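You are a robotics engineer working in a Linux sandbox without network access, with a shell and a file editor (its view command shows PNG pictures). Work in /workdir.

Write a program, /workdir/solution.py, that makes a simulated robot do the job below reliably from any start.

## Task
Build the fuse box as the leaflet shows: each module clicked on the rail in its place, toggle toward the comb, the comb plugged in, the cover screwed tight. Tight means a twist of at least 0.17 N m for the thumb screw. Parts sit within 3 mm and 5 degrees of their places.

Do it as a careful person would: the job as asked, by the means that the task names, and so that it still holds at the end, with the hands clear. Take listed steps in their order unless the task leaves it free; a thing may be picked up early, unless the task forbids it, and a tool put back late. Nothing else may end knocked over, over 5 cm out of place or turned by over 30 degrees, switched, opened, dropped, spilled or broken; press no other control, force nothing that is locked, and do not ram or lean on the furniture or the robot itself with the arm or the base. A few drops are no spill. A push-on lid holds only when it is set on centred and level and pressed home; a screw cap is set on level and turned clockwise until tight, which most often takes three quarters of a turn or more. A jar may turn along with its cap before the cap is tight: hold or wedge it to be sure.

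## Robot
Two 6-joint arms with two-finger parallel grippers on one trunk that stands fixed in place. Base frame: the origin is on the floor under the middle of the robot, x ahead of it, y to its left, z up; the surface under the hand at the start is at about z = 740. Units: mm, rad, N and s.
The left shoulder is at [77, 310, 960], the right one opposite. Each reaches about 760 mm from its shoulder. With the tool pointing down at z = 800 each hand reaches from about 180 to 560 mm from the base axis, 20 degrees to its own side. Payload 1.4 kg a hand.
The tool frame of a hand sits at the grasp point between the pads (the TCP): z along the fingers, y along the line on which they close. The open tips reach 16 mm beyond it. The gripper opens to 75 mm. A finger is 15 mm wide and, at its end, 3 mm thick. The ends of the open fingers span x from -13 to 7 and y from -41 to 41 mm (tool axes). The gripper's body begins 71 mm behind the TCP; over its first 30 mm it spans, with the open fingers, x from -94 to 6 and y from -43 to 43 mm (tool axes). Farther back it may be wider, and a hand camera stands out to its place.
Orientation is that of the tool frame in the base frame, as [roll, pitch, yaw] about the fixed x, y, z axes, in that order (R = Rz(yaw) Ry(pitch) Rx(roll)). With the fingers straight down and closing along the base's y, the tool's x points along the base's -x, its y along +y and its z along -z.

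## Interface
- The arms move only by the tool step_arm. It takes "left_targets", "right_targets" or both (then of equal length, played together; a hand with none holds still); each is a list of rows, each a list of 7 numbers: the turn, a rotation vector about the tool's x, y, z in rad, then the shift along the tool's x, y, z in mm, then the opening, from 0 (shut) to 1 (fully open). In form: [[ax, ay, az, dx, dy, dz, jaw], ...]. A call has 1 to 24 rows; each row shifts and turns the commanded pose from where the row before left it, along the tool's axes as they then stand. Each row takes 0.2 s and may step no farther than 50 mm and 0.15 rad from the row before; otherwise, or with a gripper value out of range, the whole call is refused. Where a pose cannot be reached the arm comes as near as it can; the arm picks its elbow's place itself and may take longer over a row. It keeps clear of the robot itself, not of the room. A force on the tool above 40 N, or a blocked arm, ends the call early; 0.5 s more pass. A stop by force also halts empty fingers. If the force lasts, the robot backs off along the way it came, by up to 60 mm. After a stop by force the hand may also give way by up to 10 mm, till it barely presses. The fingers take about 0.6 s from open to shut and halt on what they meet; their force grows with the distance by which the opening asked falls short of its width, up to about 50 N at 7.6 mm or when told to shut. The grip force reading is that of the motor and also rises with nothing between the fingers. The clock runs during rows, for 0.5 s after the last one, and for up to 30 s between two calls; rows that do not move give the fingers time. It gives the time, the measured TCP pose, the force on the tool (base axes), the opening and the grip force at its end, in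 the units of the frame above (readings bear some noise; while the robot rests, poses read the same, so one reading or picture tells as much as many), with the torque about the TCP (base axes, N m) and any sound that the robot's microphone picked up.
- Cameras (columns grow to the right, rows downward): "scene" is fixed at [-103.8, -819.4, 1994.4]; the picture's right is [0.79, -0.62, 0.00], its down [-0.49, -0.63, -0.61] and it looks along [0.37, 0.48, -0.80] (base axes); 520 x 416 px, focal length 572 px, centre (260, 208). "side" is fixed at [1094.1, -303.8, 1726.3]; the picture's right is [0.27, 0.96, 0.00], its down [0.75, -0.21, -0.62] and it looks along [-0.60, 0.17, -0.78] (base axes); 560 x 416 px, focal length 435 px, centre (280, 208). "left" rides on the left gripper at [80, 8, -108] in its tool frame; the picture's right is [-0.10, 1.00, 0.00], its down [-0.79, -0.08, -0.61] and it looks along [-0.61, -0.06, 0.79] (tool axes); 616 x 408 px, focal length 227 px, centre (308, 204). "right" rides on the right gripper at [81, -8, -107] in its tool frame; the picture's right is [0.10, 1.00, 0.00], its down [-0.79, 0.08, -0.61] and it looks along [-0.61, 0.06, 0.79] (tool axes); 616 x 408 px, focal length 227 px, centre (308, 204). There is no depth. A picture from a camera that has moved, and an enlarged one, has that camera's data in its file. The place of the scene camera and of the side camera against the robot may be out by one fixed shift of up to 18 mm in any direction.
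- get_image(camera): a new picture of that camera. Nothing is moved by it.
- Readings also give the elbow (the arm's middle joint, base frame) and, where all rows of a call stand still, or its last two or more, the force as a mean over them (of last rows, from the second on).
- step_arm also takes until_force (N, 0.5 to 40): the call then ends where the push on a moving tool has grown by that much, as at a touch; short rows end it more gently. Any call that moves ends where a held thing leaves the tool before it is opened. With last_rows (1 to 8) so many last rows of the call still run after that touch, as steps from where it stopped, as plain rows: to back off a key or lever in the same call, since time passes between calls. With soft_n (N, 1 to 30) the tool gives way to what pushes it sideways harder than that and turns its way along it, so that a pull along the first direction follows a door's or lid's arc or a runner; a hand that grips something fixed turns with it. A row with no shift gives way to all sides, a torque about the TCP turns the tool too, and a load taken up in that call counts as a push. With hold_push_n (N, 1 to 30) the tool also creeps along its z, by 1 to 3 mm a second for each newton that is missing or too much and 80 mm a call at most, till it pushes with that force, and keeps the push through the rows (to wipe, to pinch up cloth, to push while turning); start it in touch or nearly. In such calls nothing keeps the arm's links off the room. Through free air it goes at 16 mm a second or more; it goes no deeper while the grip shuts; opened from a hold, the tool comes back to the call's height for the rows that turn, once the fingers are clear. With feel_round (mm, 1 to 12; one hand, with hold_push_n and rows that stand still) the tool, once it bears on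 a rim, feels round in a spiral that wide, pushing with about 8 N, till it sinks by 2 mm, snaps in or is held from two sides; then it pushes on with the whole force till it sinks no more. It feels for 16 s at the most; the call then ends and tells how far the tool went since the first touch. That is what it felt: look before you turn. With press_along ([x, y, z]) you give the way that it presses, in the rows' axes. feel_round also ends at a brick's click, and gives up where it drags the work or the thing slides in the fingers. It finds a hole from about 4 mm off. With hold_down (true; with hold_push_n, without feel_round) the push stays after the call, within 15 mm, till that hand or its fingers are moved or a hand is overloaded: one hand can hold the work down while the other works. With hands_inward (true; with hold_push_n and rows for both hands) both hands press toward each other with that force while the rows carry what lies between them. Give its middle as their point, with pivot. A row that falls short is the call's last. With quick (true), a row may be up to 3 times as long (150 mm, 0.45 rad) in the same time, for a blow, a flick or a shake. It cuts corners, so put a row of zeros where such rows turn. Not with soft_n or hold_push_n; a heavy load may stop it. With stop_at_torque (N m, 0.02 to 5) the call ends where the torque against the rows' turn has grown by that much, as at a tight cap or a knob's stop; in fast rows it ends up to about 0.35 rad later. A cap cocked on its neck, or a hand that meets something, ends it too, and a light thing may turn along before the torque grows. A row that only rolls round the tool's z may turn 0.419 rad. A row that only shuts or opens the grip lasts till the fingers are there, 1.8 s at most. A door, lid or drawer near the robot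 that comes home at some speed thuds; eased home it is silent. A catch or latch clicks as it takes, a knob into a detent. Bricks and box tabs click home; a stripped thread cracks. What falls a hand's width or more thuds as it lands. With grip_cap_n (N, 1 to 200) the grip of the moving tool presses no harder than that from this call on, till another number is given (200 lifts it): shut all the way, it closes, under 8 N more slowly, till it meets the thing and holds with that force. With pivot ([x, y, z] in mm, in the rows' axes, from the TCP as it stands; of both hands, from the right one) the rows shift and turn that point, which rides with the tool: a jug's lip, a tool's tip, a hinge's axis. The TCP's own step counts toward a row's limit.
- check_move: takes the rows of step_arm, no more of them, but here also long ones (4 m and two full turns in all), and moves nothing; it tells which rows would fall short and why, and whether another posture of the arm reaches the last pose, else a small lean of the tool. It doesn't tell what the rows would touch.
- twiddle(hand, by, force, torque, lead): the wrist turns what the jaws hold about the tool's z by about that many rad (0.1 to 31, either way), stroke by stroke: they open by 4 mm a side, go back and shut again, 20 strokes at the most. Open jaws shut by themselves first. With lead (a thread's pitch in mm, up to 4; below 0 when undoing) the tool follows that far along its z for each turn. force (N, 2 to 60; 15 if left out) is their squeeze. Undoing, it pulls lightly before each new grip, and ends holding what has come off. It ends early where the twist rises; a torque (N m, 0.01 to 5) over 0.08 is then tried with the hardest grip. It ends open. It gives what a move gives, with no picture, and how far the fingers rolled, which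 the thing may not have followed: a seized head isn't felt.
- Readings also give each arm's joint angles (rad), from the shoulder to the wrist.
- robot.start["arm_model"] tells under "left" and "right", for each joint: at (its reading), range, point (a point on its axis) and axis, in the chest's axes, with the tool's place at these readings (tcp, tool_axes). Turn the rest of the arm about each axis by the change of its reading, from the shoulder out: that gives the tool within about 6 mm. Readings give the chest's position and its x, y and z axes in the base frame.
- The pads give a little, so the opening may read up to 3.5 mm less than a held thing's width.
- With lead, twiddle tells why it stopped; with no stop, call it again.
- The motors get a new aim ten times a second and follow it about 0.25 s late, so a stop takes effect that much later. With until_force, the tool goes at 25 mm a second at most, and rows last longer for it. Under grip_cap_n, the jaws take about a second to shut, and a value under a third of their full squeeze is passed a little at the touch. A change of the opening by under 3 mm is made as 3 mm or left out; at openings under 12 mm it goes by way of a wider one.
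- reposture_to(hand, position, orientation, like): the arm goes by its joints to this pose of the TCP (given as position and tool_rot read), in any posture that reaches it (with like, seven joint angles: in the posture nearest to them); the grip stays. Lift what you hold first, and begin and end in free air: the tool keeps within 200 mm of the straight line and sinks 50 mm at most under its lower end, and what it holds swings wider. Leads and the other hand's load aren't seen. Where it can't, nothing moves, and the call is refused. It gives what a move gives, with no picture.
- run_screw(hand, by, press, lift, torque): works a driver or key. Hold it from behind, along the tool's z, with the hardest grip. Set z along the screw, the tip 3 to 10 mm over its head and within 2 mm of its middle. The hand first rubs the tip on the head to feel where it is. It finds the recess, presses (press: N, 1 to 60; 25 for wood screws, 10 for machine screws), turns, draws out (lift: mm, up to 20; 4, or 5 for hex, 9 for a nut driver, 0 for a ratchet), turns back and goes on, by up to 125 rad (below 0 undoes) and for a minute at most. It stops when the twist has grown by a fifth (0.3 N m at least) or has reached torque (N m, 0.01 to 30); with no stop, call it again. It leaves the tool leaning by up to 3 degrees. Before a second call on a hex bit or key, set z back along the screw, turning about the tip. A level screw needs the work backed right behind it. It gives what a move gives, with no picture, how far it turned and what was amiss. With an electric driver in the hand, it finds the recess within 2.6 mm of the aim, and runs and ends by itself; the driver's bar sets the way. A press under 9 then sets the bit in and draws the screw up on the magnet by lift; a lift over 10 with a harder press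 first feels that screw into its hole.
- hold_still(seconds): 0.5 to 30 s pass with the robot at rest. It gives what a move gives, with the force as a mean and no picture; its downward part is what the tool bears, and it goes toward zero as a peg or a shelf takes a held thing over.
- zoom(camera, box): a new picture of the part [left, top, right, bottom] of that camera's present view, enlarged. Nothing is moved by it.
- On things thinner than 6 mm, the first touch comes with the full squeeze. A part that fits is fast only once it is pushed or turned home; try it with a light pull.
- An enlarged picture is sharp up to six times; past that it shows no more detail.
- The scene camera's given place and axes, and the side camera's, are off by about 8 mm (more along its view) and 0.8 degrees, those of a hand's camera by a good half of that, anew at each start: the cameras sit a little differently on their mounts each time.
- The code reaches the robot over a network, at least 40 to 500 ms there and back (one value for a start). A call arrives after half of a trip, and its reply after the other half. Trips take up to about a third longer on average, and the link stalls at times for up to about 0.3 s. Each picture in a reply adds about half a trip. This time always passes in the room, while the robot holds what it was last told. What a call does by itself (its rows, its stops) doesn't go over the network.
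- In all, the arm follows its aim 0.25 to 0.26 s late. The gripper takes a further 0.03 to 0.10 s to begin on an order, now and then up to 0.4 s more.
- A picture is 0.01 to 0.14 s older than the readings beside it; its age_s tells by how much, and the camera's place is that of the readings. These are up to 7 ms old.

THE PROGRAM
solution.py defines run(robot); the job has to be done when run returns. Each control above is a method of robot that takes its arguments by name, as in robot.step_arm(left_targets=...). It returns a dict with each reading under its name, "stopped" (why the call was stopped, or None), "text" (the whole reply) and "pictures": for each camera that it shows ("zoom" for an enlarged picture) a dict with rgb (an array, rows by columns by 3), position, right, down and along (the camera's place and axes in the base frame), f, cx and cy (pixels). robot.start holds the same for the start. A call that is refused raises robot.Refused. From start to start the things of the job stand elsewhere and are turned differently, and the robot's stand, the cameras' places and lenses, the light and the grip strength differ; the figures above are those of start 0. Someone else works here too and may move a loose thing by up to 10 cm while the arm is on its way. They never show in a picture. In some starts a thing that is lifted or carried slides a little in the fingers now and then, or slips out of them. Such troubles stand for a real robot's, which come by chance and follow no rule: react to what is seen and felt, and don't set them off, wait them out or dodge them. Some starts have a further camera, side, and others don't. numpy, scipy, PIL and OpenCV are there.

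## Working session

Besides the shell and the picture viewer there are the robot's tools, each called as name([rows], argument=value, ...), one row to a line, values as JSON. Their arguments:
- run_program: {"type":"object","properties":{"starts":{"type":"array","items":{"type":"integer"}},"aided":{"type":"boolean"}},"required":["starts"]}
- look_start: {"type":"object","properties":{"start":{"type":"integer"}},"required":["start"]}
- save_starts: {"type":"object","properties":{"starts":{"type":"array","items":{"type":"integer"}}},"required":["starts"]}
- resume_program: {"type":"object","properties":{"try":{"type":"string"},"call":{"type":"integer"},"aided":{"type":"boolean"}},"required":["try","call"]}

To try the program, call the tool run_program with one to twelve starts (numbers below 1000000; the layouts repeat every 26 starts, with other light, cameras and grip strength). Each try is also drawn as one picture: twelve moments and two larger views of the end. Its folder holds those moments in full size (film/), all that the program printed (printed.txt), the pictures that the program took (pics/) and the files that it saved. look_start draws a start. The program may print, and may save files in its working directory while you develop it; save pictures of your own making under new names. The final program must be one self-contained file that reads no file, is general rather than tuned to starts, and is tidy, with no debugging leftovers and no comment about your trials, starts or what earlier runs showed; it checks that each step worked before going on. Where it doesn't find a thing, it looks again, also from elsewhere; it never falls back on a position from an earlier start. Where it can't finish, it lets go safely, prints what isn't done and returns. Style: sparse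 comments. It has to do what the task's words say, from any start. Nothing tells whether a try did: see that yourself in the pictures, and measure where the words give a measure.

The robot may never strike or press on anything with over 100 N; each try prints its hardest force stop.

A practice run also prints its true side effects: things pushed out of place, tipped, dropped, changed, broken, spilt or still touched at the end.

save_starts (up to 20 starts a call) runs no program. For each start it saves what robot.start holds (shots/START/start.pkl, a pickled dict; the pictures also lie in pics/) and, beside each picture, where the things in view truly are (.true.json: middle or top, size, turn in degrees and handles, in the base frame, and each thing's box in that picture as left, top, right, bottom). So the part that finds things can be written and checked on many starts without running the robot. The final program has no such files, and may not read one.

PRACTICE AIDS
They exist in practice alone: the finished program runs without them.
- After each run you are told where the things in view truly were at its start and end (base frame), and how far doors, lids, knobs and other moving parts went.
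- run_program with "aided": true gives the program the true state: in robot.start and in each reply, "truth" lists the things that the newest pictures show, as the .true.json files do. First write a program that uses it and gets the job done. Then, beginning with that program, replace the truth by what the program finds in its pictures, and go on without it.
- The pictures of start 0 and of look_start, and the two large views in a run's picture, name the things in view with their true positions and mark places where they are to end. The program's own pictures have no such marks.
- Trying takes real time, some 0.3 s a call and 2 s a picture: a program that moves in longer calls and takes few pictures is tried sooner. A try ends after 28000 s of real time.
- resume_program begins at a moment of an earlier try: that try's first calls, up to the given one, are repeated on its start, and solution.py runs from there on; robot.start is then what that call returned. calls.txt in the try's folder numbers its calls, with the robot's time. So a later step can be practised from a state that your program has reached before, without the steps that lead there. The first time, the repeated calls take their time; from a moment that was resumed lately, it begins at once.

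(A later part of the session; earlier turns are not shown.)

```bash
cd /workdir/w/src; cat g_plan.py
```

```text
from f_scene import *

# ---------------------------------------------------------------- grasps

class Grasps:
    """The ways to pinch a shape, as tool poses in its frame.

    A pinch is a point, the closing axis, the width, the depths of the fingertips beyond the point,
    a cost, and whether the part can be fitted in that grip."""

    def __init__(self, shape, pinches, side=1.5):
        rows, part = [], [(shape, np.eye(4))]
        for point, axis, width, depths, cost, fitting in pinches:
            axis = unit(axis)
            first = unit(np.cross(axis, np.cross(-Z, axis))) if abs(axis[2]) < 0.9 else Y
            for k, flip, (rank, depth) in itertools.product(range(24), (1, -1), enumerate(depths)):
                G = tool_pose(point, rot(axis * k * 15 * DEG) @ first, flip * axis) @ shift(-side, 0, depth - 16)
                if (clearance([(fingers(width + 1.5), G)], part, 2) > -0.3 and clearance([(HAND, G)], part, 6) > 5
                        and clearance([(fingers(min(75, width + 8)), G)], part, 2) > 0.5):
                    rows.append((G, point, width, cost + 0.7 * rank, fitting))
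        self.G, self.point, self.width, self.cost, self.fitting = (np.array(column) for column in zip(*rows))
        self._crowded = {}

    def crowded(self, taker):
        """A quick test of which grasps are in the way of a second hand."""
        if taker not in self._crowded:
            M = inv(self.G[taker]) @ self.G
            out = M[:, 2, 2] > 0.6
            for k in np.flatnonzero(~out):
                tips, body = apply(M[k], fingers(self.width[k], self.width[k] + 8).skin), apply(M[k], HAND.skin[::2])
                out[k] = (fingers(self.width[taker], self.width[taker] + 12).distance(tips, 4).min() < 3
                          or HAND.distance(np.vstack([tips, body]), 25).min() < 24.9)
            self._crowded[taker] = out
        return self._crowded[taker]


def module_pinches(width):
    high = (-11, 11) if width > 30 else ()
    return ([((0, 0, 63), Y, 44.8, (8,), 0, True), ((0, 0, 38), X, width, (10,), 0.5, False), ((0, 0, 58), X, width, (10,), 1, False)]
            + [((x, 0, z), Y, 44.8, (5,), 1.5, False) for x in high for z in (62, 68)]
            + [((x, y, 25), Z, SHOULDER, (5,), 2, False) for x in high or (0,) for y in (-32, 32, -37, 37)])


PINCHES = {
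    MODULE: module_pinches(35.4),
    COMB: [((0, -10.9, 18), Y, 6.6, (4.5, 2), 0, True), ((0, -10.9, 20), Y, 6.6, (1.5,), 2.5, False), ((0, -4.5, 13.5), (0, 0.65, -0.76), 29, (7,), 4, False)]
    + [((x, -10.9, 18), Y, 6.6, (4.5, 2), 2, False) for x in (-25, 25, -48, 48)]
    + [((x, 0, 6.1), Z, 11.8, (6, 4), 1 + abs(x) / 36, False) for x in PITCH * np.arange(-3, 4)],
    COVER: [((x, y, 63.5), Y, 6.2, (6, 4), abs(y) / 20 + abs(x) / 8, True) for x in (0, -25, 25) for y in RIBS_Y],
    SCREW: [(p, rot(Z * deg * DEG) @ Y, width, depths, cost, cost == 0) for deg in range(0, 180, 30)
            for p, width, depths, cost in (((0, 0, 24), 24.4, (4,), 0), ((0, 0, 7), 4.4, (6,), 3))],
    **{shape: module_pinches(17.5) for shape in BREAKERS.values()},
    **{shape: [((x, 0, 21), Y, 11.9, (8, 4), abs(x) / 20, x == 0) for x in (0, -24, 24)]
       + [((x, 0, 14), Z, 28, (2.5,), 1 + abs(x) / 20, False) for x in (0, -24, 24)]
       + [((0, 0, 7), Y, 11.9, (7,), 2, False), ((0, 0, 21), X, 70, (7,), 9, False)] for shape in BARS.values()},
}


Step = collections.namedtuple("Step", "arm pinch tool end kind")


def tilt_of(tools):
    return np.degrees(np.arccos(np.clip(-tools[..., 2, 2], -1, 1)))


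# ---------------------------------------------------------------- planning

class Planner:
    """Plans the arms' ways, and the chain of grasps that takes a part to its place."""

    REGRASP, HANDOVER, BACK = 8.0, 14.0, 45.0
    SITES = list(itertools.product(range(270, 560, 30), range(-480, 481, 30)))
    AIR = [tool_pose((350, 0, 990), d, rot(unit(d) * deg * DEG) @ unit(np.cross(d, (0.3, 0.5, 0.8))))
           for d in np.array(list(itertools.product((-1, 0, 1), repeat=3)), float) if d.any() for deg in range(0, 360, 30)]

    def __init__(self, scene):
        self.scene, self.arms, self.tables = scene, scene.arms, {}
        self.random = np.random.default_rng(1)

    def grasps(self, thing):
        shape = BREAKERS["red"] if thing in self.scene.breakers else BARS["blue"] if thing in self.scene.bars else thing.shape
        if shape not in self.tables:
            self.tables[shape] = Grasps(shape, PINCHES[shape], 0 if shape is SCREW else 1.5)
        return self.tables[shape]

    @staticmethod
    def limbs(arm, q):
        points, axes, T = arm.kin.chain(q)
        down = rot(axes[1] * q[1:4].sum()) @ -Z
        return [(HAND, T), (FOREARM, tool_pose(points[2], points[3] - points[2], axes[1])), (WRIST, tool_pose(points[3], down, axes[1]))]

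    def obstacles(self, arm, without=(), alone=False):
        other = self.arms[arm is self.arms[0]]
        fixed = self.scene.solids([*without, arm.part]) + [(BACKDROP, np.eye(4))]
        return fixed if alone else fixed + self.limbs(other, other.q) + [(fingers(other.width), other.T)]

    @staticmethod
    def above(bodies):
        return min(apply(T, shape.corners)[:, 2].min() for shape, T in bodies) - TABLE

    def fits(self, arm, T, width, obstacles, wider=16, own=None, tight=1.2):
        """The cost of the tightness of a grasp, on its way in and with the fingers open or shut."""
        least, jaw = 6.0, self.opening(T, width, wider, own)
        for back in (0, 18, self.BACK) if jaw else ():
            limbs = self.limbs(arm, arm.kin.reach(T @ shift(z=-back), arm.offset))
            tips = [(fingers(jaw if back else width, jaw), limbs[0][1])]
            least = min(least, clearance(limbs, obstacles, 12) - 5, clearance(tips, obstacles, 6))
            if least < tight:
                break
        return 0.5 * (6 - least) if jaw and least >= tight else np.inf

    @staticmethod
    def opening(T, width, wider=16, own=None):
        """How far the fingers open to pass over a part, or None if they cannot."""
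        for jaw in np.minimum(75, width + wider + np.array([0, 8, 18])):
            if own is None or all(clearance([(fingers(jaw), T @ shift(z=-d))], [own], 3) > min(2, (75 - width) / 3) for d in (0, 10)):
                return float(jaw)
        return None

    def strain(self, arm, tools, level=None):
        """The cost of tool poses by reach, and by the room that they leave above the ground."""
        inside = arm.kin.inverse(tools, arm.offset)[1]
        cost = np.where(inside > 0.025, 4 * np.maximum(0, 1 - inside / 0.25) ** 2, np.inf)
        if level is not None:
            tips, body = (np.min(tools[..., 2, :3] @ s.corners.T, axis=-1) + tools[..., 2, 3] - level for s in (fingers(30), HAND))
            cost = np.where((tips > 1.2) & (body > 5), cost + np.maximum(0, 25 - body) / 8 + np.maximum(0, 4 - tips) / 2, np.inf)
        return cost

    def crowd(self, thing, keep_clear):
        """What a part must not be set down on or near. The cover may rest on a board."""
        return self.scene.solids([thing] + self.scene.boards * (thing is self.scene.cover)) + list(keep_clear or ())

    def stands(self, thing, keep_clear):
        """Poses in which a part may be set down: the roomiest places on either side, in all turns."""
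        scene, shape, others = self.scene, thing.shape, self.crowd(thing, keep_clear)
        radius = np.sort(shape.high - shape.low)[1:].mean() / 2
        points = np.array([(x, y, z) for x, y in self.SITES for z in (TABLE + 6, TABLE + 42)])
        room = np.min([s.distance(apply(inv(T), points), radius + 90) for s, T, _ in others], axis=0).reshape(-1, 2).min(axis=1)
        merit = np.where(room > radius + 14, room - 0.25 * np.abs(points[::2, 0] - 340) - 0.05 * np.abs(points[::2, 1]), -np.inf)
        sites, out = [], []
        for k in np.argsort(-merit)[:np.isfinite(merit).sum()]:
            near = [q for q in sites if (q[1] > 0) == (points[2 * k, 1] > 0)]
            if len(near) < 2 + 2 * (shape is COVER) and all(np.linalg.norm(points[2 * k] - q) > 70 for q in near):
                sites.append(points[2 * k])
        rests = [R for R in thing.rests[:1 if shape is COMB else 3] if abs(R[2]).max() > 0.99 and (R[2, 2] > -0.5 or shape is SCREW)]
        for p, R, deg in itertools.product(sites, rests, range(0, 20 if shape is SCREW else 360, 20)):
            T = thing.resting(rot(Z * deg * DEG) @ R, p)
            T[2, 3] += scene.ground(apply(T, shape.skin)).max() - TABLE
            if clearance([(shape, T)], others, 15) > 14 and clearance([(shape, shift(z=2) @ T)], scene.solids(scene.parts), 2) > 0:
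                out.append(T)
        return out

    def approaches(self, arm, thing, table):
        """Tool poses for each grasp of a resting part, square to it or askew, with their costs."""
        out = unit((thing.middle - arm.kin.points[0]) * [1, 1, 0])
        skews = np.array([pose(R=rot(np.cross(out, Z) * lean * DEG) @ rot(Z * yaw * DEG))
                          for lean in (0, 6, 12, 19, 26, 34) for yaw in (0, -12, 12, -25, 25)])
        square, points = thing.T @ table.G, apply(thing.T, table.point)
        tools = skews @ square[:, None]
        tools[..., :3, 3] += points[:, None] - np.einsum("vij,gj->gvi", skews[:, :3, :3], points)
        askew = np.degrees(np.arccos(np.clip(np.sum(tools[..., :3, 1] * square[:, None, :3, 1], axis=-1), -1, 1)))
        turned = np.degrees(np.arccos(np.clip((np.trace(skews, axis1=1, axis2=2) - 2) / 2, -1, 1)))
        cost = askew * (0.35 + table.width[:, None] / 30 + (thing.shape is SCREW)) + 0.15 * turned + (tilt_of(tools) / 35) ** 2
        return tools, cost + self.strain(arm, tools, self.scene.ground(thing.middle[None])[0] - 0.5)

    def chain(self, thing, keep_clear=None, shunned=(), without=()):
        """The cheapest series of Steps that takes a part to its place in the box, or with keep_clear
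        to anywhere on the table away from those shapes. None if there is none."""
        table, anywhere = self.grasps(thing), keep_clear is not None
        holder = next((arm for arm in self.arms if arm.part is thing), None)
        G = table.G.copy()
        if holder:
            G[holder.pinch] = inv(holder.grasp)
        else:
            self.scene.put_on_ground(thing)
        goals = [] if anywhere else [self.scene.box.T @ thing.goal @ S for S in thing.spins]
        stands = self.stands(thing, keep_clear)
        air = [T @ shift(*-thing.shape.middle) for T in self.AIR[::12 if thing.shape is SCREW else 1]]
        poses, kind = np.array(goals + stands + air), np.repeat(["fit", "stand", "air"], [len(goals), len(stands), len(air)])
        obstacles = self.obstacles(self.arms[0], [thing, *without], alone=True)
        cost = np.empty((2, len(G), len(poses)), np.float32)
        for (a, arm), (p, T) in itertools.product(enumerate(self.arms), enumerate(poses)):
            tools = T @ G
            if kind[p] == "air":
                cost[a, :, p] = np.where(tools[:, 1, 2] * arm.sign < 0.05, self.strain(arm, tools, TRUNK.solids[0].corners[:, 2].max()), np.inf)
            elif kind[p] == "stand":
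                cost[a, :, p] = (tilt_of(tools) / 35) ** 2 + self.strain(arm, tools, TABLE)
            else:
                upright = table.fitting & (tilt_of(tools) < (10 if thing.shape is SCREW else 50))
                cost[a, :, p] = np.where(upright, (tilt_of(tools) / 12) ** 2 + 3 * self.strain(arm, tools), np.inf)
                if thing.shape is SCREW:
                    roll = np.abs(arm.kin.inverse(tools, arm.offset)[0][:, 5])
                    cost[a, :, p] += np.where(roll < 0.9, roll, np.inf)
                for g in np.flatnonzero(np.isfinite(cost[a, :, p])):
                    cost[a, g, p] += self.fits(arm, tools[g], table.width[g], obstacles, 9)
        if holder:
            picks, entry = None, np.full((2, len(G), 1), np.inf)
            entry[self.arms.index(holder), holder.pinch] = 0
        else:
            picks, entry = map(np.array, zip(*(self.approaches(arm, thing, table) for arm in self.arms)))
            for arm, g in shunned:
                entry[self.arms.index(arm), g] += 12
        checked, banned = set(), np.zeros((len(G), len(G)), bool)
        for _ in range(120):
            value, choices = self.values(table, cost, kind, banned, anywhere)
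            for _ in range(600):
                total = entry + (value + table.cost)[..., None]
                a, g, v = np.unravel_index(total.argmin(), total.shape)
                if not np.isfinite(total[a, g, v]):
                    return None
                if holder or (a, g, -1 - v) in checked:
                    break
                checked.add((a, g, -1 - v))
                entry[a, g, v] += self.fits(self.arms[a], picks[a, g, v], table.width[g], obstacles, own=(thing.shape, thing.T))
            else:
                return None
            steps, sound, pick = [], True, None if holder else picks[a, g, v]
            for p, b, h in choices(a, g):
                arm, T = self.arms[a], poses[p]
                steps.append(Step(arm, g, pick, T, kind[p]))
                for c, k in [(a, g), (b, h)][:1 + (h >= 0)] if kind[p] == "stand" else []:
                    if (c, k, p) not in checked:
                        checked.add((c, k, p))
                        extra = self.fits(self.arms[c], T @ G[k], table.width[k], obstacles)
                        cost[c, k, p] += extra
                        if extra > 1.5:
                            cost[c][:, np.linalg.norm(poses[:, :2, 3] - T[:2, 3], axis=1) < 60] += 0.15
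                            sound = False
                if kind[p] == "air" and self.clash(G[g], table.width[g], G[h], table.width[h]):
                    banned[g, h], sound = True, False
                elif kind[p] == "air" and not self.can_meet(arm, T @ G[g], T @ G[h], obstacles):
                    cost[a, g, p], sound = np.inf, False
                a, g, pick = b, h, T @ G[h]
            if sound:
                return steps
        return None

    @staticmethod
    def clash(A, width, B, second_width):
        """Whether a second hand cannot come to a part beside the first."""
        first = [(fingers(width, width + 8), A)]
        second = [(fingers(second_width, second_width + 12), B @ shift(z=-d)) for d in (0, 20)]
        return (clearance([(HAND, A)], second + [(HAND, B)]) < 24.9 or clearance(first, [(HAND, B)]) < 24.9
                or clearance(first, second, 4) < 3)

    def can_meet(self, giver, A, B, obstacles):
        taker, first = self.arms[giver is self.arms[0]], self.limbs(giver, giver.kin.inverse(A)[0])
        for back in (0, 60):
            q, inside = taker.kin.inverse(B @ shift(z=-back), taker.offset)
            second = self.limbs(taker, q)
            if inside < 0.02 or clearance(first, second) < 22 or clearance(first + second, obstacles) < 20:
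                return False
        return giver.kin.inverse(A @ shift(z=-45), giver.offset)[1] > 0.02

    def values(self, table, cost, kind, banned, anywhere):
        """Works back from the goal: what it costs to go on from each grasp of each arm, and the choices on the way."""
        stand, air = np.flatnonzero(kind == "stand"), np.flatnonzero(kind == "air")
        ends, count = stand if anywhere else np.flatnonzero(kind == "fit"), len(table.G)
        value, choice = np.full((2, count), np.inf), np.full((2, count, 3), -1)
        levels, on_table = [], cost[:, :, stand]

        def offer(a, total, poses, arms, grasps):
            if len(poses):
                best = total.argmin(axis=1)
                better = total[np.arange(count), best] < value[a] - 1e-3
                value[a, better] = total[better, best[better]]
                choice[a, better] = np.column_stack(np.broadcast_arrays(poses, arms, grasps))[best[better]]

        for a in (0, 1):
            offer(a, cost[a][:, ends], ends, -1, -1)
        for _ in range(3):
            levels.append(choice.copy())
            fresh = (value + table.cost).astype(np.float32)
            onward = (on_table + fresh[..., None]).reshape(2 * count, len(stand))
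            for a in (0, 1):
                offer(a, on_table[a] + onward.min(axis=0) + self.REGRASP, stand, *np.divmod(onward.argmin(axis=0), count))
                for h in np.argsort(fresh[1 - a])[:min(10, np.isfinite(fresh[1 - a]).sum())]:
                    usable = air[np.isfinite(cost[1 - a, h, air])]
                    total = cost[a][:, usable] + (cost[1 - a, h, usable] + fresh[1 - a, h] + self.HANDOVER)
                    total[table.crowded(h) | banned[:, h]] = np.inf
                    offer(a, total, usable, 1 - a, h)

        def choices(a, g):
            for level in [choice] + levels[::-1]:
                if g >= 0:
                    p, a, g = level[a, g]
                    yield p, a, g
        return value, choices

    def room(self, arm, q, obstacles):
        bodies = self.limbs(arm, q)
        T = bodies[0][1]
        bodies += [(fingers(max(arm.width, arm.jaw)), T)] + ([(arm.part.shape, T @ arm.grasp)] if arm.part else [])
        return min(self.above(bodies), clearance(bodies, obstacles, 60))

    def route(self, arm, goal):
        """Joint angles, row by row, of a free way to the given ones."""
        start, obstacles = arm.q, self.obstacles(arm)
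        ends = [(q, min(self.room(arm, q, obstacles), 18) - 2.5) for q in (start, goal)]
        levers = np.array([700, 700, 480, 300, 250, 150]) + (140 if arm.part is self.scene.cover else 0)

        def advance(a, b):
            """How far the straight way from a to b is free, as a share of it."""
            t, done, length = 0.0, 0.0, np.linalg.norm((b - a) * levers) + 1e-6
            while done < 1:
                q = a + t * (b - a)
                spare = self.room(arm, q, obstacles) - min([18] + [least + 0.08 * np.linalg.norm((q - e) * levers) for e, least in ends])
                if spare < 0:
                    break
                done, t = t, min(1.0, t + (spare + 8) / length)
            return done

        def moved(q, up, back=0.0):
            return arm.kin.reach(shift(z=up) @ arm.kin.forward(q) @ shift(z=-back), arm.offset)

        def rows(corners):
            return [q for a, b in zip(corners, corners[1:]) for q in eased(a, b, levers)]

        for lifts in ((0, 0), (0, 60), (60, 0), (60, 60), (0, 130), (130, 60), (60, 130), (130, 130)):
            corners = [start] + [moved(q, mm) for q, mm in zip((start, goal), lifts) if mm] + [goal]
            if all(advance(a, b) == 1 for a, b in zip(corners, corners[1:])):
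                return rows(corners)
        trees = [[start]], [[goal]]
        for k in range(240):
            own, other = trees[k % 2], trees[1 - k % 2]
            target = moved(own[self.random.integers(len(own))][-1], self.random.uniform(0, 120), self.random.uniform(0, 90))
            target = arm.kin.clamp(target + self.random.normal(0, 0.35 * self.random.random(), 6) - arm.offset) + arm.offset
            for tree in (own, other):
                branch = min(tree, key=lambda b: np.linalg.norm((b[-1] - target) * levers))
                share = advance(branch[-1], target)
                target = branch[-1] + (share if share == 1 else 0.8 * share) * (target - branch[-1])
                if share < 0.1:
                    break
                tree.append(branch + [target])
            else:
                if share == 1:
                    rest, corners = trees[0][-1][1:] + trees[1][-1][-2::-1], [start]
                    while rest:
                        far = next(i for i in range(len(rest) - 1, -1, -1) if i == 0 or advance(corners[-1], rest[i]) == 1)
                        corners, rest = corners + [rest[far]], rest[far + 1:]
                    return rows(corners)
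        return None


def eased(a, b, levers):
    steps = int(max(np.linalg.norm((b - a) * levers) / 40, np.abs(b - a).max() / 0.085)) + 2
    return [a + (b - a) * (0.5 * t + 0.25 - 0.25 * math.cos(math.pi * t)) for t in np.arange(1, steps + 1) / steps]
```

```bash
cd /workdir/w/src; cat h_job.py
```

```text
from g_plan import *

# ---------------------------------------------------------------- moving parts about

class Handler:
    """Finds parts, and picks them up, sets them down and passes them from hand to hand."""

    GRIP = 48.0
    SCANS = ((-25, 270, 1000, 0, 45), (-5, 310, 1090, 20, 45), (30, 410, 1030, 15, 45), (-5, 380, 1040, 15, -45))
    MORE_SCANS = ((35, 300, 1030, 0, -30), (-45, 330, 1040, 10, -40), (-30, 450, 1020, 25, 0), (10, 470, 1020, 25, 0), (0, 220, 1030, 0, 0))

    def __init__(self, robot):
        self.scene = Scene(robot)
        self.planner = Planner(self.scene)
        self.arms = self.scene.arms

    def other(self, arm):
        return self.arms[arm is self.arms[0]]

    def holder(self, thing):
        return next((arm for arm in self.arms if arm.part is thing), None)

    def check_hold(self, arm):
        if arm.part and arm.width < arm.held_width - 2.5:
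            thing, arm.part.T = arm.part, arm.T @ arm.grasp
            arm.part, thing.lost = None, True
            raise Trouble(f"the {thing.name} slipped out of the fingers")

    def travel(self, arm, T, jaw=None, exact=False):
        arm.jaw = arm.jaw if jaw is None else jaw
        path = self.planner.route(arm, arm.kin.reach(T, arm.offset))
        if path is None:
            raise Trouble("found no free way")
        stop = arm.follow(path)
        self.check_hold(arm)
        if stop:
            raise Trouble("the arm was stopped on its way")
        if exact:
            arm.resync(arm.aim)

    def slide(self, arm, T, mm=12.0):
        stop = arm.slide(T, mm)
        self.check_hold(arm)
        if stop:
            raise Trouble("the arm was stopped")

    def creep(self, arm, T, mm=5.0):
        """A straight move close to things, in legs too short for the hand to press hard on one."""
        start = arm.T
        legs = math.ceil(gap(start, T)[0] / 17 + 1e-6)
        for k in range(1, legs + 1):
            leg = blend(start, T, k / legs)
            self.slide(arm, leg, mm)
            way = unit(T[:3, 3] - start[:3, 3])
            behind = arm.kin.forward(arm.kin.reach(leg, arm.offset))[:3, 3] - arm.T[:3, 3]
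            if behind @ way > 9:
                print("blocked", behind, arm.force)
                arm.slide(shift(*-12 * way) @ arm.T, mm)
                raise Trouble("something was in the way")

    def park(self, arm):
        T = pointing((240, arm.sign * 480, 1020), arm.sign * 45, 5, 0)
        if gap(arm.T, T)[0] > 40:
            self.travel(arm, T)

    @staticmethod
    def vantage(arm, point, roll, distance, tilt=0):
        """A tool pose from which the hand camera looks at a point."""
        for tilt in range(tilt, 60, 2):
            T = pointing((0, 0, 0), heading(point - arm.kin.points[0]) / DEG, tilt, roll * arm.sign)
            T[:3, 3] = point - T[:3, :3] @ (unit((-0.35, 0, 1)) * distance + arm.mount[:3, 3])
            if arm.kin.inverse(T, arm.offset)[1] > 0.1:
                return T
        return pointing(arm.kin.points[0] + 260 * unit((point - arm.kin.points[0]) * [1, 1, 0]) + 110 * Z,
                        heading(point - arm.kin.points[0]) / DEG, 0, roll * arm.sign)

    def scans(self, places, arms=None):
        views = []
        for arm in arms or self.arms:
            self.park(self.other(arm))
            for facing, r, z, tilt, roll in places:
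                p = arm.kin.points[0] * [1, 1, 0] + rot(Z * facing * arm.sign * DEG) @ (r, 0, z)
                self.travel(arm, pointing(p, facing * arm.sign, tilt, roll * arm.sign), 10)
                views.append(arm.scan())
        return views

    def survey(self):
        scene = self.scene
        for arm in self.arms:
            arm.resync(arm.motors)
            arm.find_mount()
        views, close = self.scans(self.SCANS), []
        scene.detect_box(views)
        if scene.box.T is None:
            views += self.scans(self.MORE_SCANS)
            scene.detect_box(views)
        if scene.box.T is None:
            raise Trouble("the box was not found")
        for arm in self.arms[::-1]:
            self.park(self.other(arm))
            for roll, distance, tilt in ((-60, 280, 15), (0, 460, 20), (55, 280, 22)):
                self.travel(arm, self.vantage(arm, scene.box.middle, roll, distance, tilt))
                close.append(arm.look(apply(scene.box.T, BOX.corners), 45))
        scene.calibrate(close + views)
        scene.balance(close + views)
        scene.detect_all(views)
        if any(thing.T is None for thing in scene.parts):
            views += self.scans(self.MORE_SCANS)
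            scene.calibrate(views)
            scene.detect_all(views)

    def find(self, thing):
        """Looks for a part around where it last was, and then everywhere."""
        scene, views = self.scene, []
        if thing.T is not None:
            near, thing.T = np.array([*thing.middle[:2], TABLE + 15]), None
            arm = self.arms[int(near[1] < 0)]
            self.park(self.other(arm))
            for roll, distance in ((0, 340), (65, 330), (-65, 330)):
                self.travel(arm, self.vantage(arm, near, roll, distance), 10)
                views.append(arm.scan())
                thing.T = None
                if scene.detect(views, thing) > 0.38:
                    break
        for places in (self.SCANS, self.MORE_SCANS):
            if thing.T is None:
                views += self.scans(places)
                scene.detect(views, thing)
        if thing.T is None:
            raise Trouble(f"the {thing.name} was not found")
        thing.lost = False

    def view_of(self, arm, thing, border=12.0):
        return arm.look(apply(self.scene.place_of(thing), thing.shape.corners), border, 1.6 if thing.shape is SCREW else 4)

    def has_room(self, arm, thing, G, width):
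        grounded = copy.copy(thing)
        self.scene.put_on_ground(grounded)
        obstacles = self.planner.obstacles(arm, [thing], alone=True)
        return np.isfinite(self.planner.fits(arm, grounded.T @ G, width, obstacles, arm.jaw - width, tight=0.2))

    def pick(self, thing, step):
        """Picks a part up. Returns False, with the part untouched, where it does not lie as the step assumed."""
        scene, arm, table = self.scene, step.arm, self.planner.grasps(thing)
        planned, G, width = thing.T, inv(thing.T) @ step.tool, table.width[step.pinch]
        self.park(self.other(arm))
        self.travel(arm, step.tool @ shift(z=-75), self.planner.opening(step.tool, width, 16, (thing.shape, thing.T)), True)
        for border, mm, back in ((35, 25, 30), (12, 5, 26)):
            view = self.view_of(arm, thing, border)
            if border > 12:
                scene.track_around(view, thing)
            if scene.track(view, thing, mm) < 0.3:
                self.slide(arm, shift(z=40) @ arm.T @ shift(z=-20))
                self.find(thing)
                return False
            thing.T = min((thing.T @ S for S in thing.spins), key=lambda T: gap(T, planned)[1])
            if thing.shape is SCREW:
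                thing.T[:3, :3] = swing(planned[:3, 2], thing.T[:3, 2]) @ planned[:3, :3]
            far, angle = gap(thing.T @ G, step.tool)
            if far > 14 or angle > 12 * DEG or not self.has_room(arm, thing, G, width):
                return False
            if border > 12:
                self.slide(arm, thing.T @ G @ shift(z=-back))
        goal = arm.kin.forward(arm.kin.reach(thing.T @ G, arm.offset))
        fine = min(1.2, (arm.jaw - width) / 7)
        arm.settle(goal @ shift(z=-26), fine, 3, 1.5)
        self.creep(arm, goal @ shift(z=-10), 6)
        arm.settle(goal @ shift(z=-10), fine, 2, 1.5, tries=2)
        self.creep(arm, goal, 4)
        arm.settle(goal, 1.2, 1.2, 1.5, tries=2)
        print("at grasp", pose_error(goal, arm.T) * [1, 1, 1, 57, 57, 57])
        self.close(arm, thing, step.pinch, thing.T)
        self.slide(arm, shift(z=15) @ arm.T, 5)
        self.slide(arm, shift(z=45) @ arm.T)
        self.see_grip(arm)
        return True

    def close(self, arm, thing, pinch, T):
        """Shuts the fingers on a part at a pose, and takes the part to have lined up with them."""
        table, jaw = self.planner.grasps(thing), arm.jaw
        if arm.grip(0, grip_cap_n=self.GRIP):
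            arm.grip(0)
        print("closed", thing.name, arm.width, "of", table.width[pinch])
        if not max(0.8, table.width[pinch] - 4.5) < arm.width < table.width[pinch] + 7:
            arm.grip(jaw)
            self.slide(arm, arm.T @ shift(z=-45))
            raise Trouble(f"the fingers missed the {thing.name}")
        M, point = inv(arm.T) @ T, table.point[pinch]
        M = turn(rotvec(swing(M[:3, :3] @ table.G[pinch, :3, 1], Y)), apply(M, point)) @ M
        arm.part, arm.pinch, arm.held_width, arm.grasp = thing, pinch, arm.width, shift(y=-apply(M, point)[1]) @ M

    def see_grip(self, arm):
        """Looks at the held part. Returns False if it proves to be the other way round."""
        thing, view = arm.part, self.view_of(arm, arm.part, 15)
        self.scene.see_held(view)
        if not thing.is_reversed(view, arm.T @ arm.grasp):
            return True
        arm.grasp = arm.grasp @ thing.twin
        table = self.planner.grasps(thing)
        off = np.array([gap(G, inv(arm.grasp)) for G in table.G]) @ (1, 60)
        arm.pinch = int(np.argmin(off + 10 * np.abs(table.width - table.width[arm.pinch])))
        self.scene.see_held(view)
        return False

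    def lower(self, arm, goal, beyond, point=(0, 0, 0)):
        """Goes down to a tool pose and on until something bears the hand. Returns how far above the pose that is."""
        arm.settle(shift(z=7) @ goal, 0.8, 2, 1, point, tries=3)
        for depth in np.arange(0, beyond + 1, 3.5):
            arm.follow(arm.line(shift(z=-depth) @ goal, 2.5, start=shift(z=min(7, 3.5 - depth) if depth else 7) @ goal), free=False)
            height = apply(arm.T, point)[2] - apply(goal, point)[2]
            if height > 3.5 - depth:
                break
        return height

    def release(self, arm, wider=14.0, back=45.0):
        thing = arm.part
        arm.relax()
        thing.T, arm.part = arm.T @ arm.grasp, None
        arm.grip(min(75, self.planner.grasps(thing).width[arm.pinch] + wider))
        arm.send([arm.aim], still=1)
        self.slide(arm, arm.T @ shift(z=-18), 5)
        self.slide(arm, arm.T @ shift(z=18 - back))

    def set_down(self, step):
        arm, thing = step.arm, step.arm.part
        self.park(self.other(arm))
        self.travel(arm, shift(z=35) @ step.end @ inv(arm.grasp), exact=True)
        if not self.see_grip(arm):
            return False
        goal = step.end @ inv(arm.grasp)
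        self.creep(arm, shift(z=9) @ goal, 8)
        print("set down", thing.name, round(self.lower(arm, goal, 18), 1), pose_error(goal, arm.T) * [1, 1, 1, 57, 57, 57])
        self.release(arm)
        if self.scene.track(self.view_of(arm, thing, 30), thing, 10) < 0.3:
            self.find(thing)
        return True

    def hand_over(self, step, after):
        scene, giver, taker, thing = self.scene, step.arm, after.arm, step.arm.part
        table = self.planner.grasps(thing)
        self.park(taker)
        self.travel(giver, step.end @ inv(giver.grasp))
        if not self.see_grip(giver):
            return
        T, G = giver.T @ giver.grasp, table.G[after.pinch]
        self.travel(taker, T @ G @ shift(z=-65), min(75, table.width[after.pinch] + 14), True)
        for mm, back in ((14, 28), (4, 24)):
            score, T = scene.see_offered(taker.look(apply(T, thing.shape.corners), mm + 10), giver, T, mm)
            if score < 0.25:
                self.slide(taker, taker.T @ shift(z=-40))
                raise Trouble(f"the {thing.name} was not seen in the other hand")
            self.slide(taker, T @ G @ shift(z=-back), 8)
        taker.settle(T @ G @ shift(z=-24), 1, 1, 1.2)
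        self.creep(taker, T @ G, 4)
        taker.settle(T @ G, 0.8, 0.8, 1.2, tries=3)
        self.close(taker, thing, after.pinch, T)
        self.release(giver, 8)
        self.check_hold(taker)
        self.see_grip(taker)
        self.park(giver)

    def unblock(self, thing):
        """Moves away a part that leaves no room to take hold of another."""
        near = [(clearance([(t.shape, t.T)], [(thing.shape, thing.T)], 130), k, t) for k, t in enumerate(self.scene.parts)
                if t is not thing and t.T is not None and not t.seated]
        near = [t for room, _, t in sorted(near) if room < 130]
        zone = [(Shape([block(110, 110, (-60, 200), "any")]), pose(thing.middle), 0)]
        for blockers in [[t] for t in near[:4]] + [near[:k] for k in range(2, len(near) + 1)]:
            if self.planner.chain(thing, None, (), blockers):
                for blocker in blockers:
                    if self.planner.chain(blocker, zone):
                        return self.bring(blocker, zone)
        raise Trouble(f"found no way to handle the {thing.name}")

    def bring(self, thing, keep_clear=None):
        """Gets a part into a grip in which it can be fitted, or sets it down out of the way. Returns the last step."""
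        for _ in range(12):
            if (thing.T is None or thing.lost) and not self.holder(thing):
                self.find(thing)
            steps = self.planner.chain(thing, keep_clear, thing.shunned)
            print("chain", thing.name, steps and [f"{s.arm.name} {self.planner.grasps(thing).width[s.pinch]} {s.kind}" for s in steps])
            if steps is None and self.holder(thing):
                raise Trouble(f"found no way to go on with the {thing.name}")
            if steps is None:
                self.unblock(thing)
                continue
            step = steps[0]
            if not self.holder(thing):
                thing.shunned.append((step.arm, step.pinch))
                self.pick(thing, step)
                thing.shunned.pop()
            elif step.kind == "air":
                self.hand_over(step, steps[1])
            elif step.kind == "fit":
                return step
            elif self.set_down(step) and len(steps) == 1:
                return step
        raise Trouble(f"could not get a good grip on the {thing.name}")


# ---------------------------------------------------------------- bringing the box within reach

class Mover(Handler):
    WALL = np.array([0, -83.5, 35.0])
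    station = None

    def corridor(self, station):
        return [(BOX, blend(self.scene.box.T, station, t), 0) for t in np.linspace(0.15, 1, 8)]

    def blockers(self, station):
        return [t for t in self.scene.things[1:] if t.T is not None and not t.seated
                and clearance([(t.shape, t.T)], self.corridor(station)) < (8 if t in self.scene.boards else 12)]

    def choose_station(self):
        """The place for the box within reach of both hands that needs the least cleared away."""
        def cost(station):
            blockers = self.blockers(station)
            return (sum(100 if t in self.scene.boards else 3 if t in self.scene.screws else 2 for t in blockers)
                    + abs(station[1, 3] - 20) / 25 + abs(station[0, 3] - 335) / 15)
        return min((pose((x, y, TABLE), rot(-Z * math.pi / 2)) for x in (335, 350, 365) for y in range(-40, 71, 10)), key=cost)

    def hold_on_box(self, station):
        """An arm and a grasp on the box's near wall, and the way that it can draw the box."""
        planner, box = self.planner, self.scene.box
        obstacles = planner.obstacles(self.arms[0], [box], alone=True)
        for share in (1.0, 0.75, 0.5, 0.3):
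            way, options = [blend(box.T, station, t) for t in np.linspace(0, share, 5)], []
            for arm, tilt, lean, flip in itertools.product(self.arms, range(-45, 46, 5), (0, 5, 10, 15, 20), (1, -1)):
                G = turn(Y * tilt * DEG, self.WALL) @ turn(X * lean * DEG, self.WALL) @ tool_pose(self.WALL + 9 * Z, -Z, Y * flip)
                options.append((planner.strain(arm, np.array(way) @ G, TABLE + 17).max() + abs(tilt) / 30 + lean / 6, arm, G))
            for cost, arm, G in sorted(options, key=lambda o: o[0]):
                if cost < np.inf and all(planner.fits(arm, T @ G, 3, obstacles, 24) < np.inf for T in way[::-1]):
                    return arm, G, way
        raise Trouble("found no way to take hold of the box")

    def drag_box(self, station):
        scene, box = self.scene, self.scene.box
        arm, G, way = self.hold_on_box(station)
        self.park(self.other(arm))
        self.travel(arm, box.T @ G @ shift(z=-70), 27)
        seen = scene.see_box(arm.look(), 12)
        if seen is None or gap(seen, way[0])[0] > 20:
            return
        self.slide(arm, seen @ G @ shift(z=-25))
        arm.settle(seen @ G @ shift(z=-25), 2, 3, 2)
        self.creep(arm, seen @ G, 6)
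        arm.grip(0, grip_cap_n=35)
        print("box wall", arm.width)
        for T in way[1:]:
            if arm.follow(arm.line(T @ G, 15), free=False):
                break
        box.T = levelled(arm.T @ inv(G))
        scene.calibration.forget_box()
        arm.relax()
        arm.grip(27)
        self.slide(arm, arm.T @ shift(z=-40))
        self.slide(arm, shift(z=70) @ arm.T, 20)
        scene.see_box(arm.look(), 25)

    def station_box(self):
        """Draws the box to where the hands can work on it from straight above."""
        scene = self.scene
        if self.station is not None and gap(scene.box.T, self.station)[0] < 40 and gap(scene.box.T, self.station)[1] < 12 * DEG:
            return
        station = self.station = self.choose_station()
        for _ in range(12):
            far, angle = gap(scene.box.T, station)
            print("box at", scene.box.T[:2, 3], heading(scene.box.T[:3, 0]) / DEG, "station", station[:2, 3])
            if far < 20 and angle < 6 * DEG:
                return
            blockers = [t for t in self.blockers(station) if t in scene.parts]
            if blockers:
                self.bring(blockers[0], self.corridor(station))
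            else:
                self.drag_box(station)
        raise Trouble("the box could not be drawn near")
```

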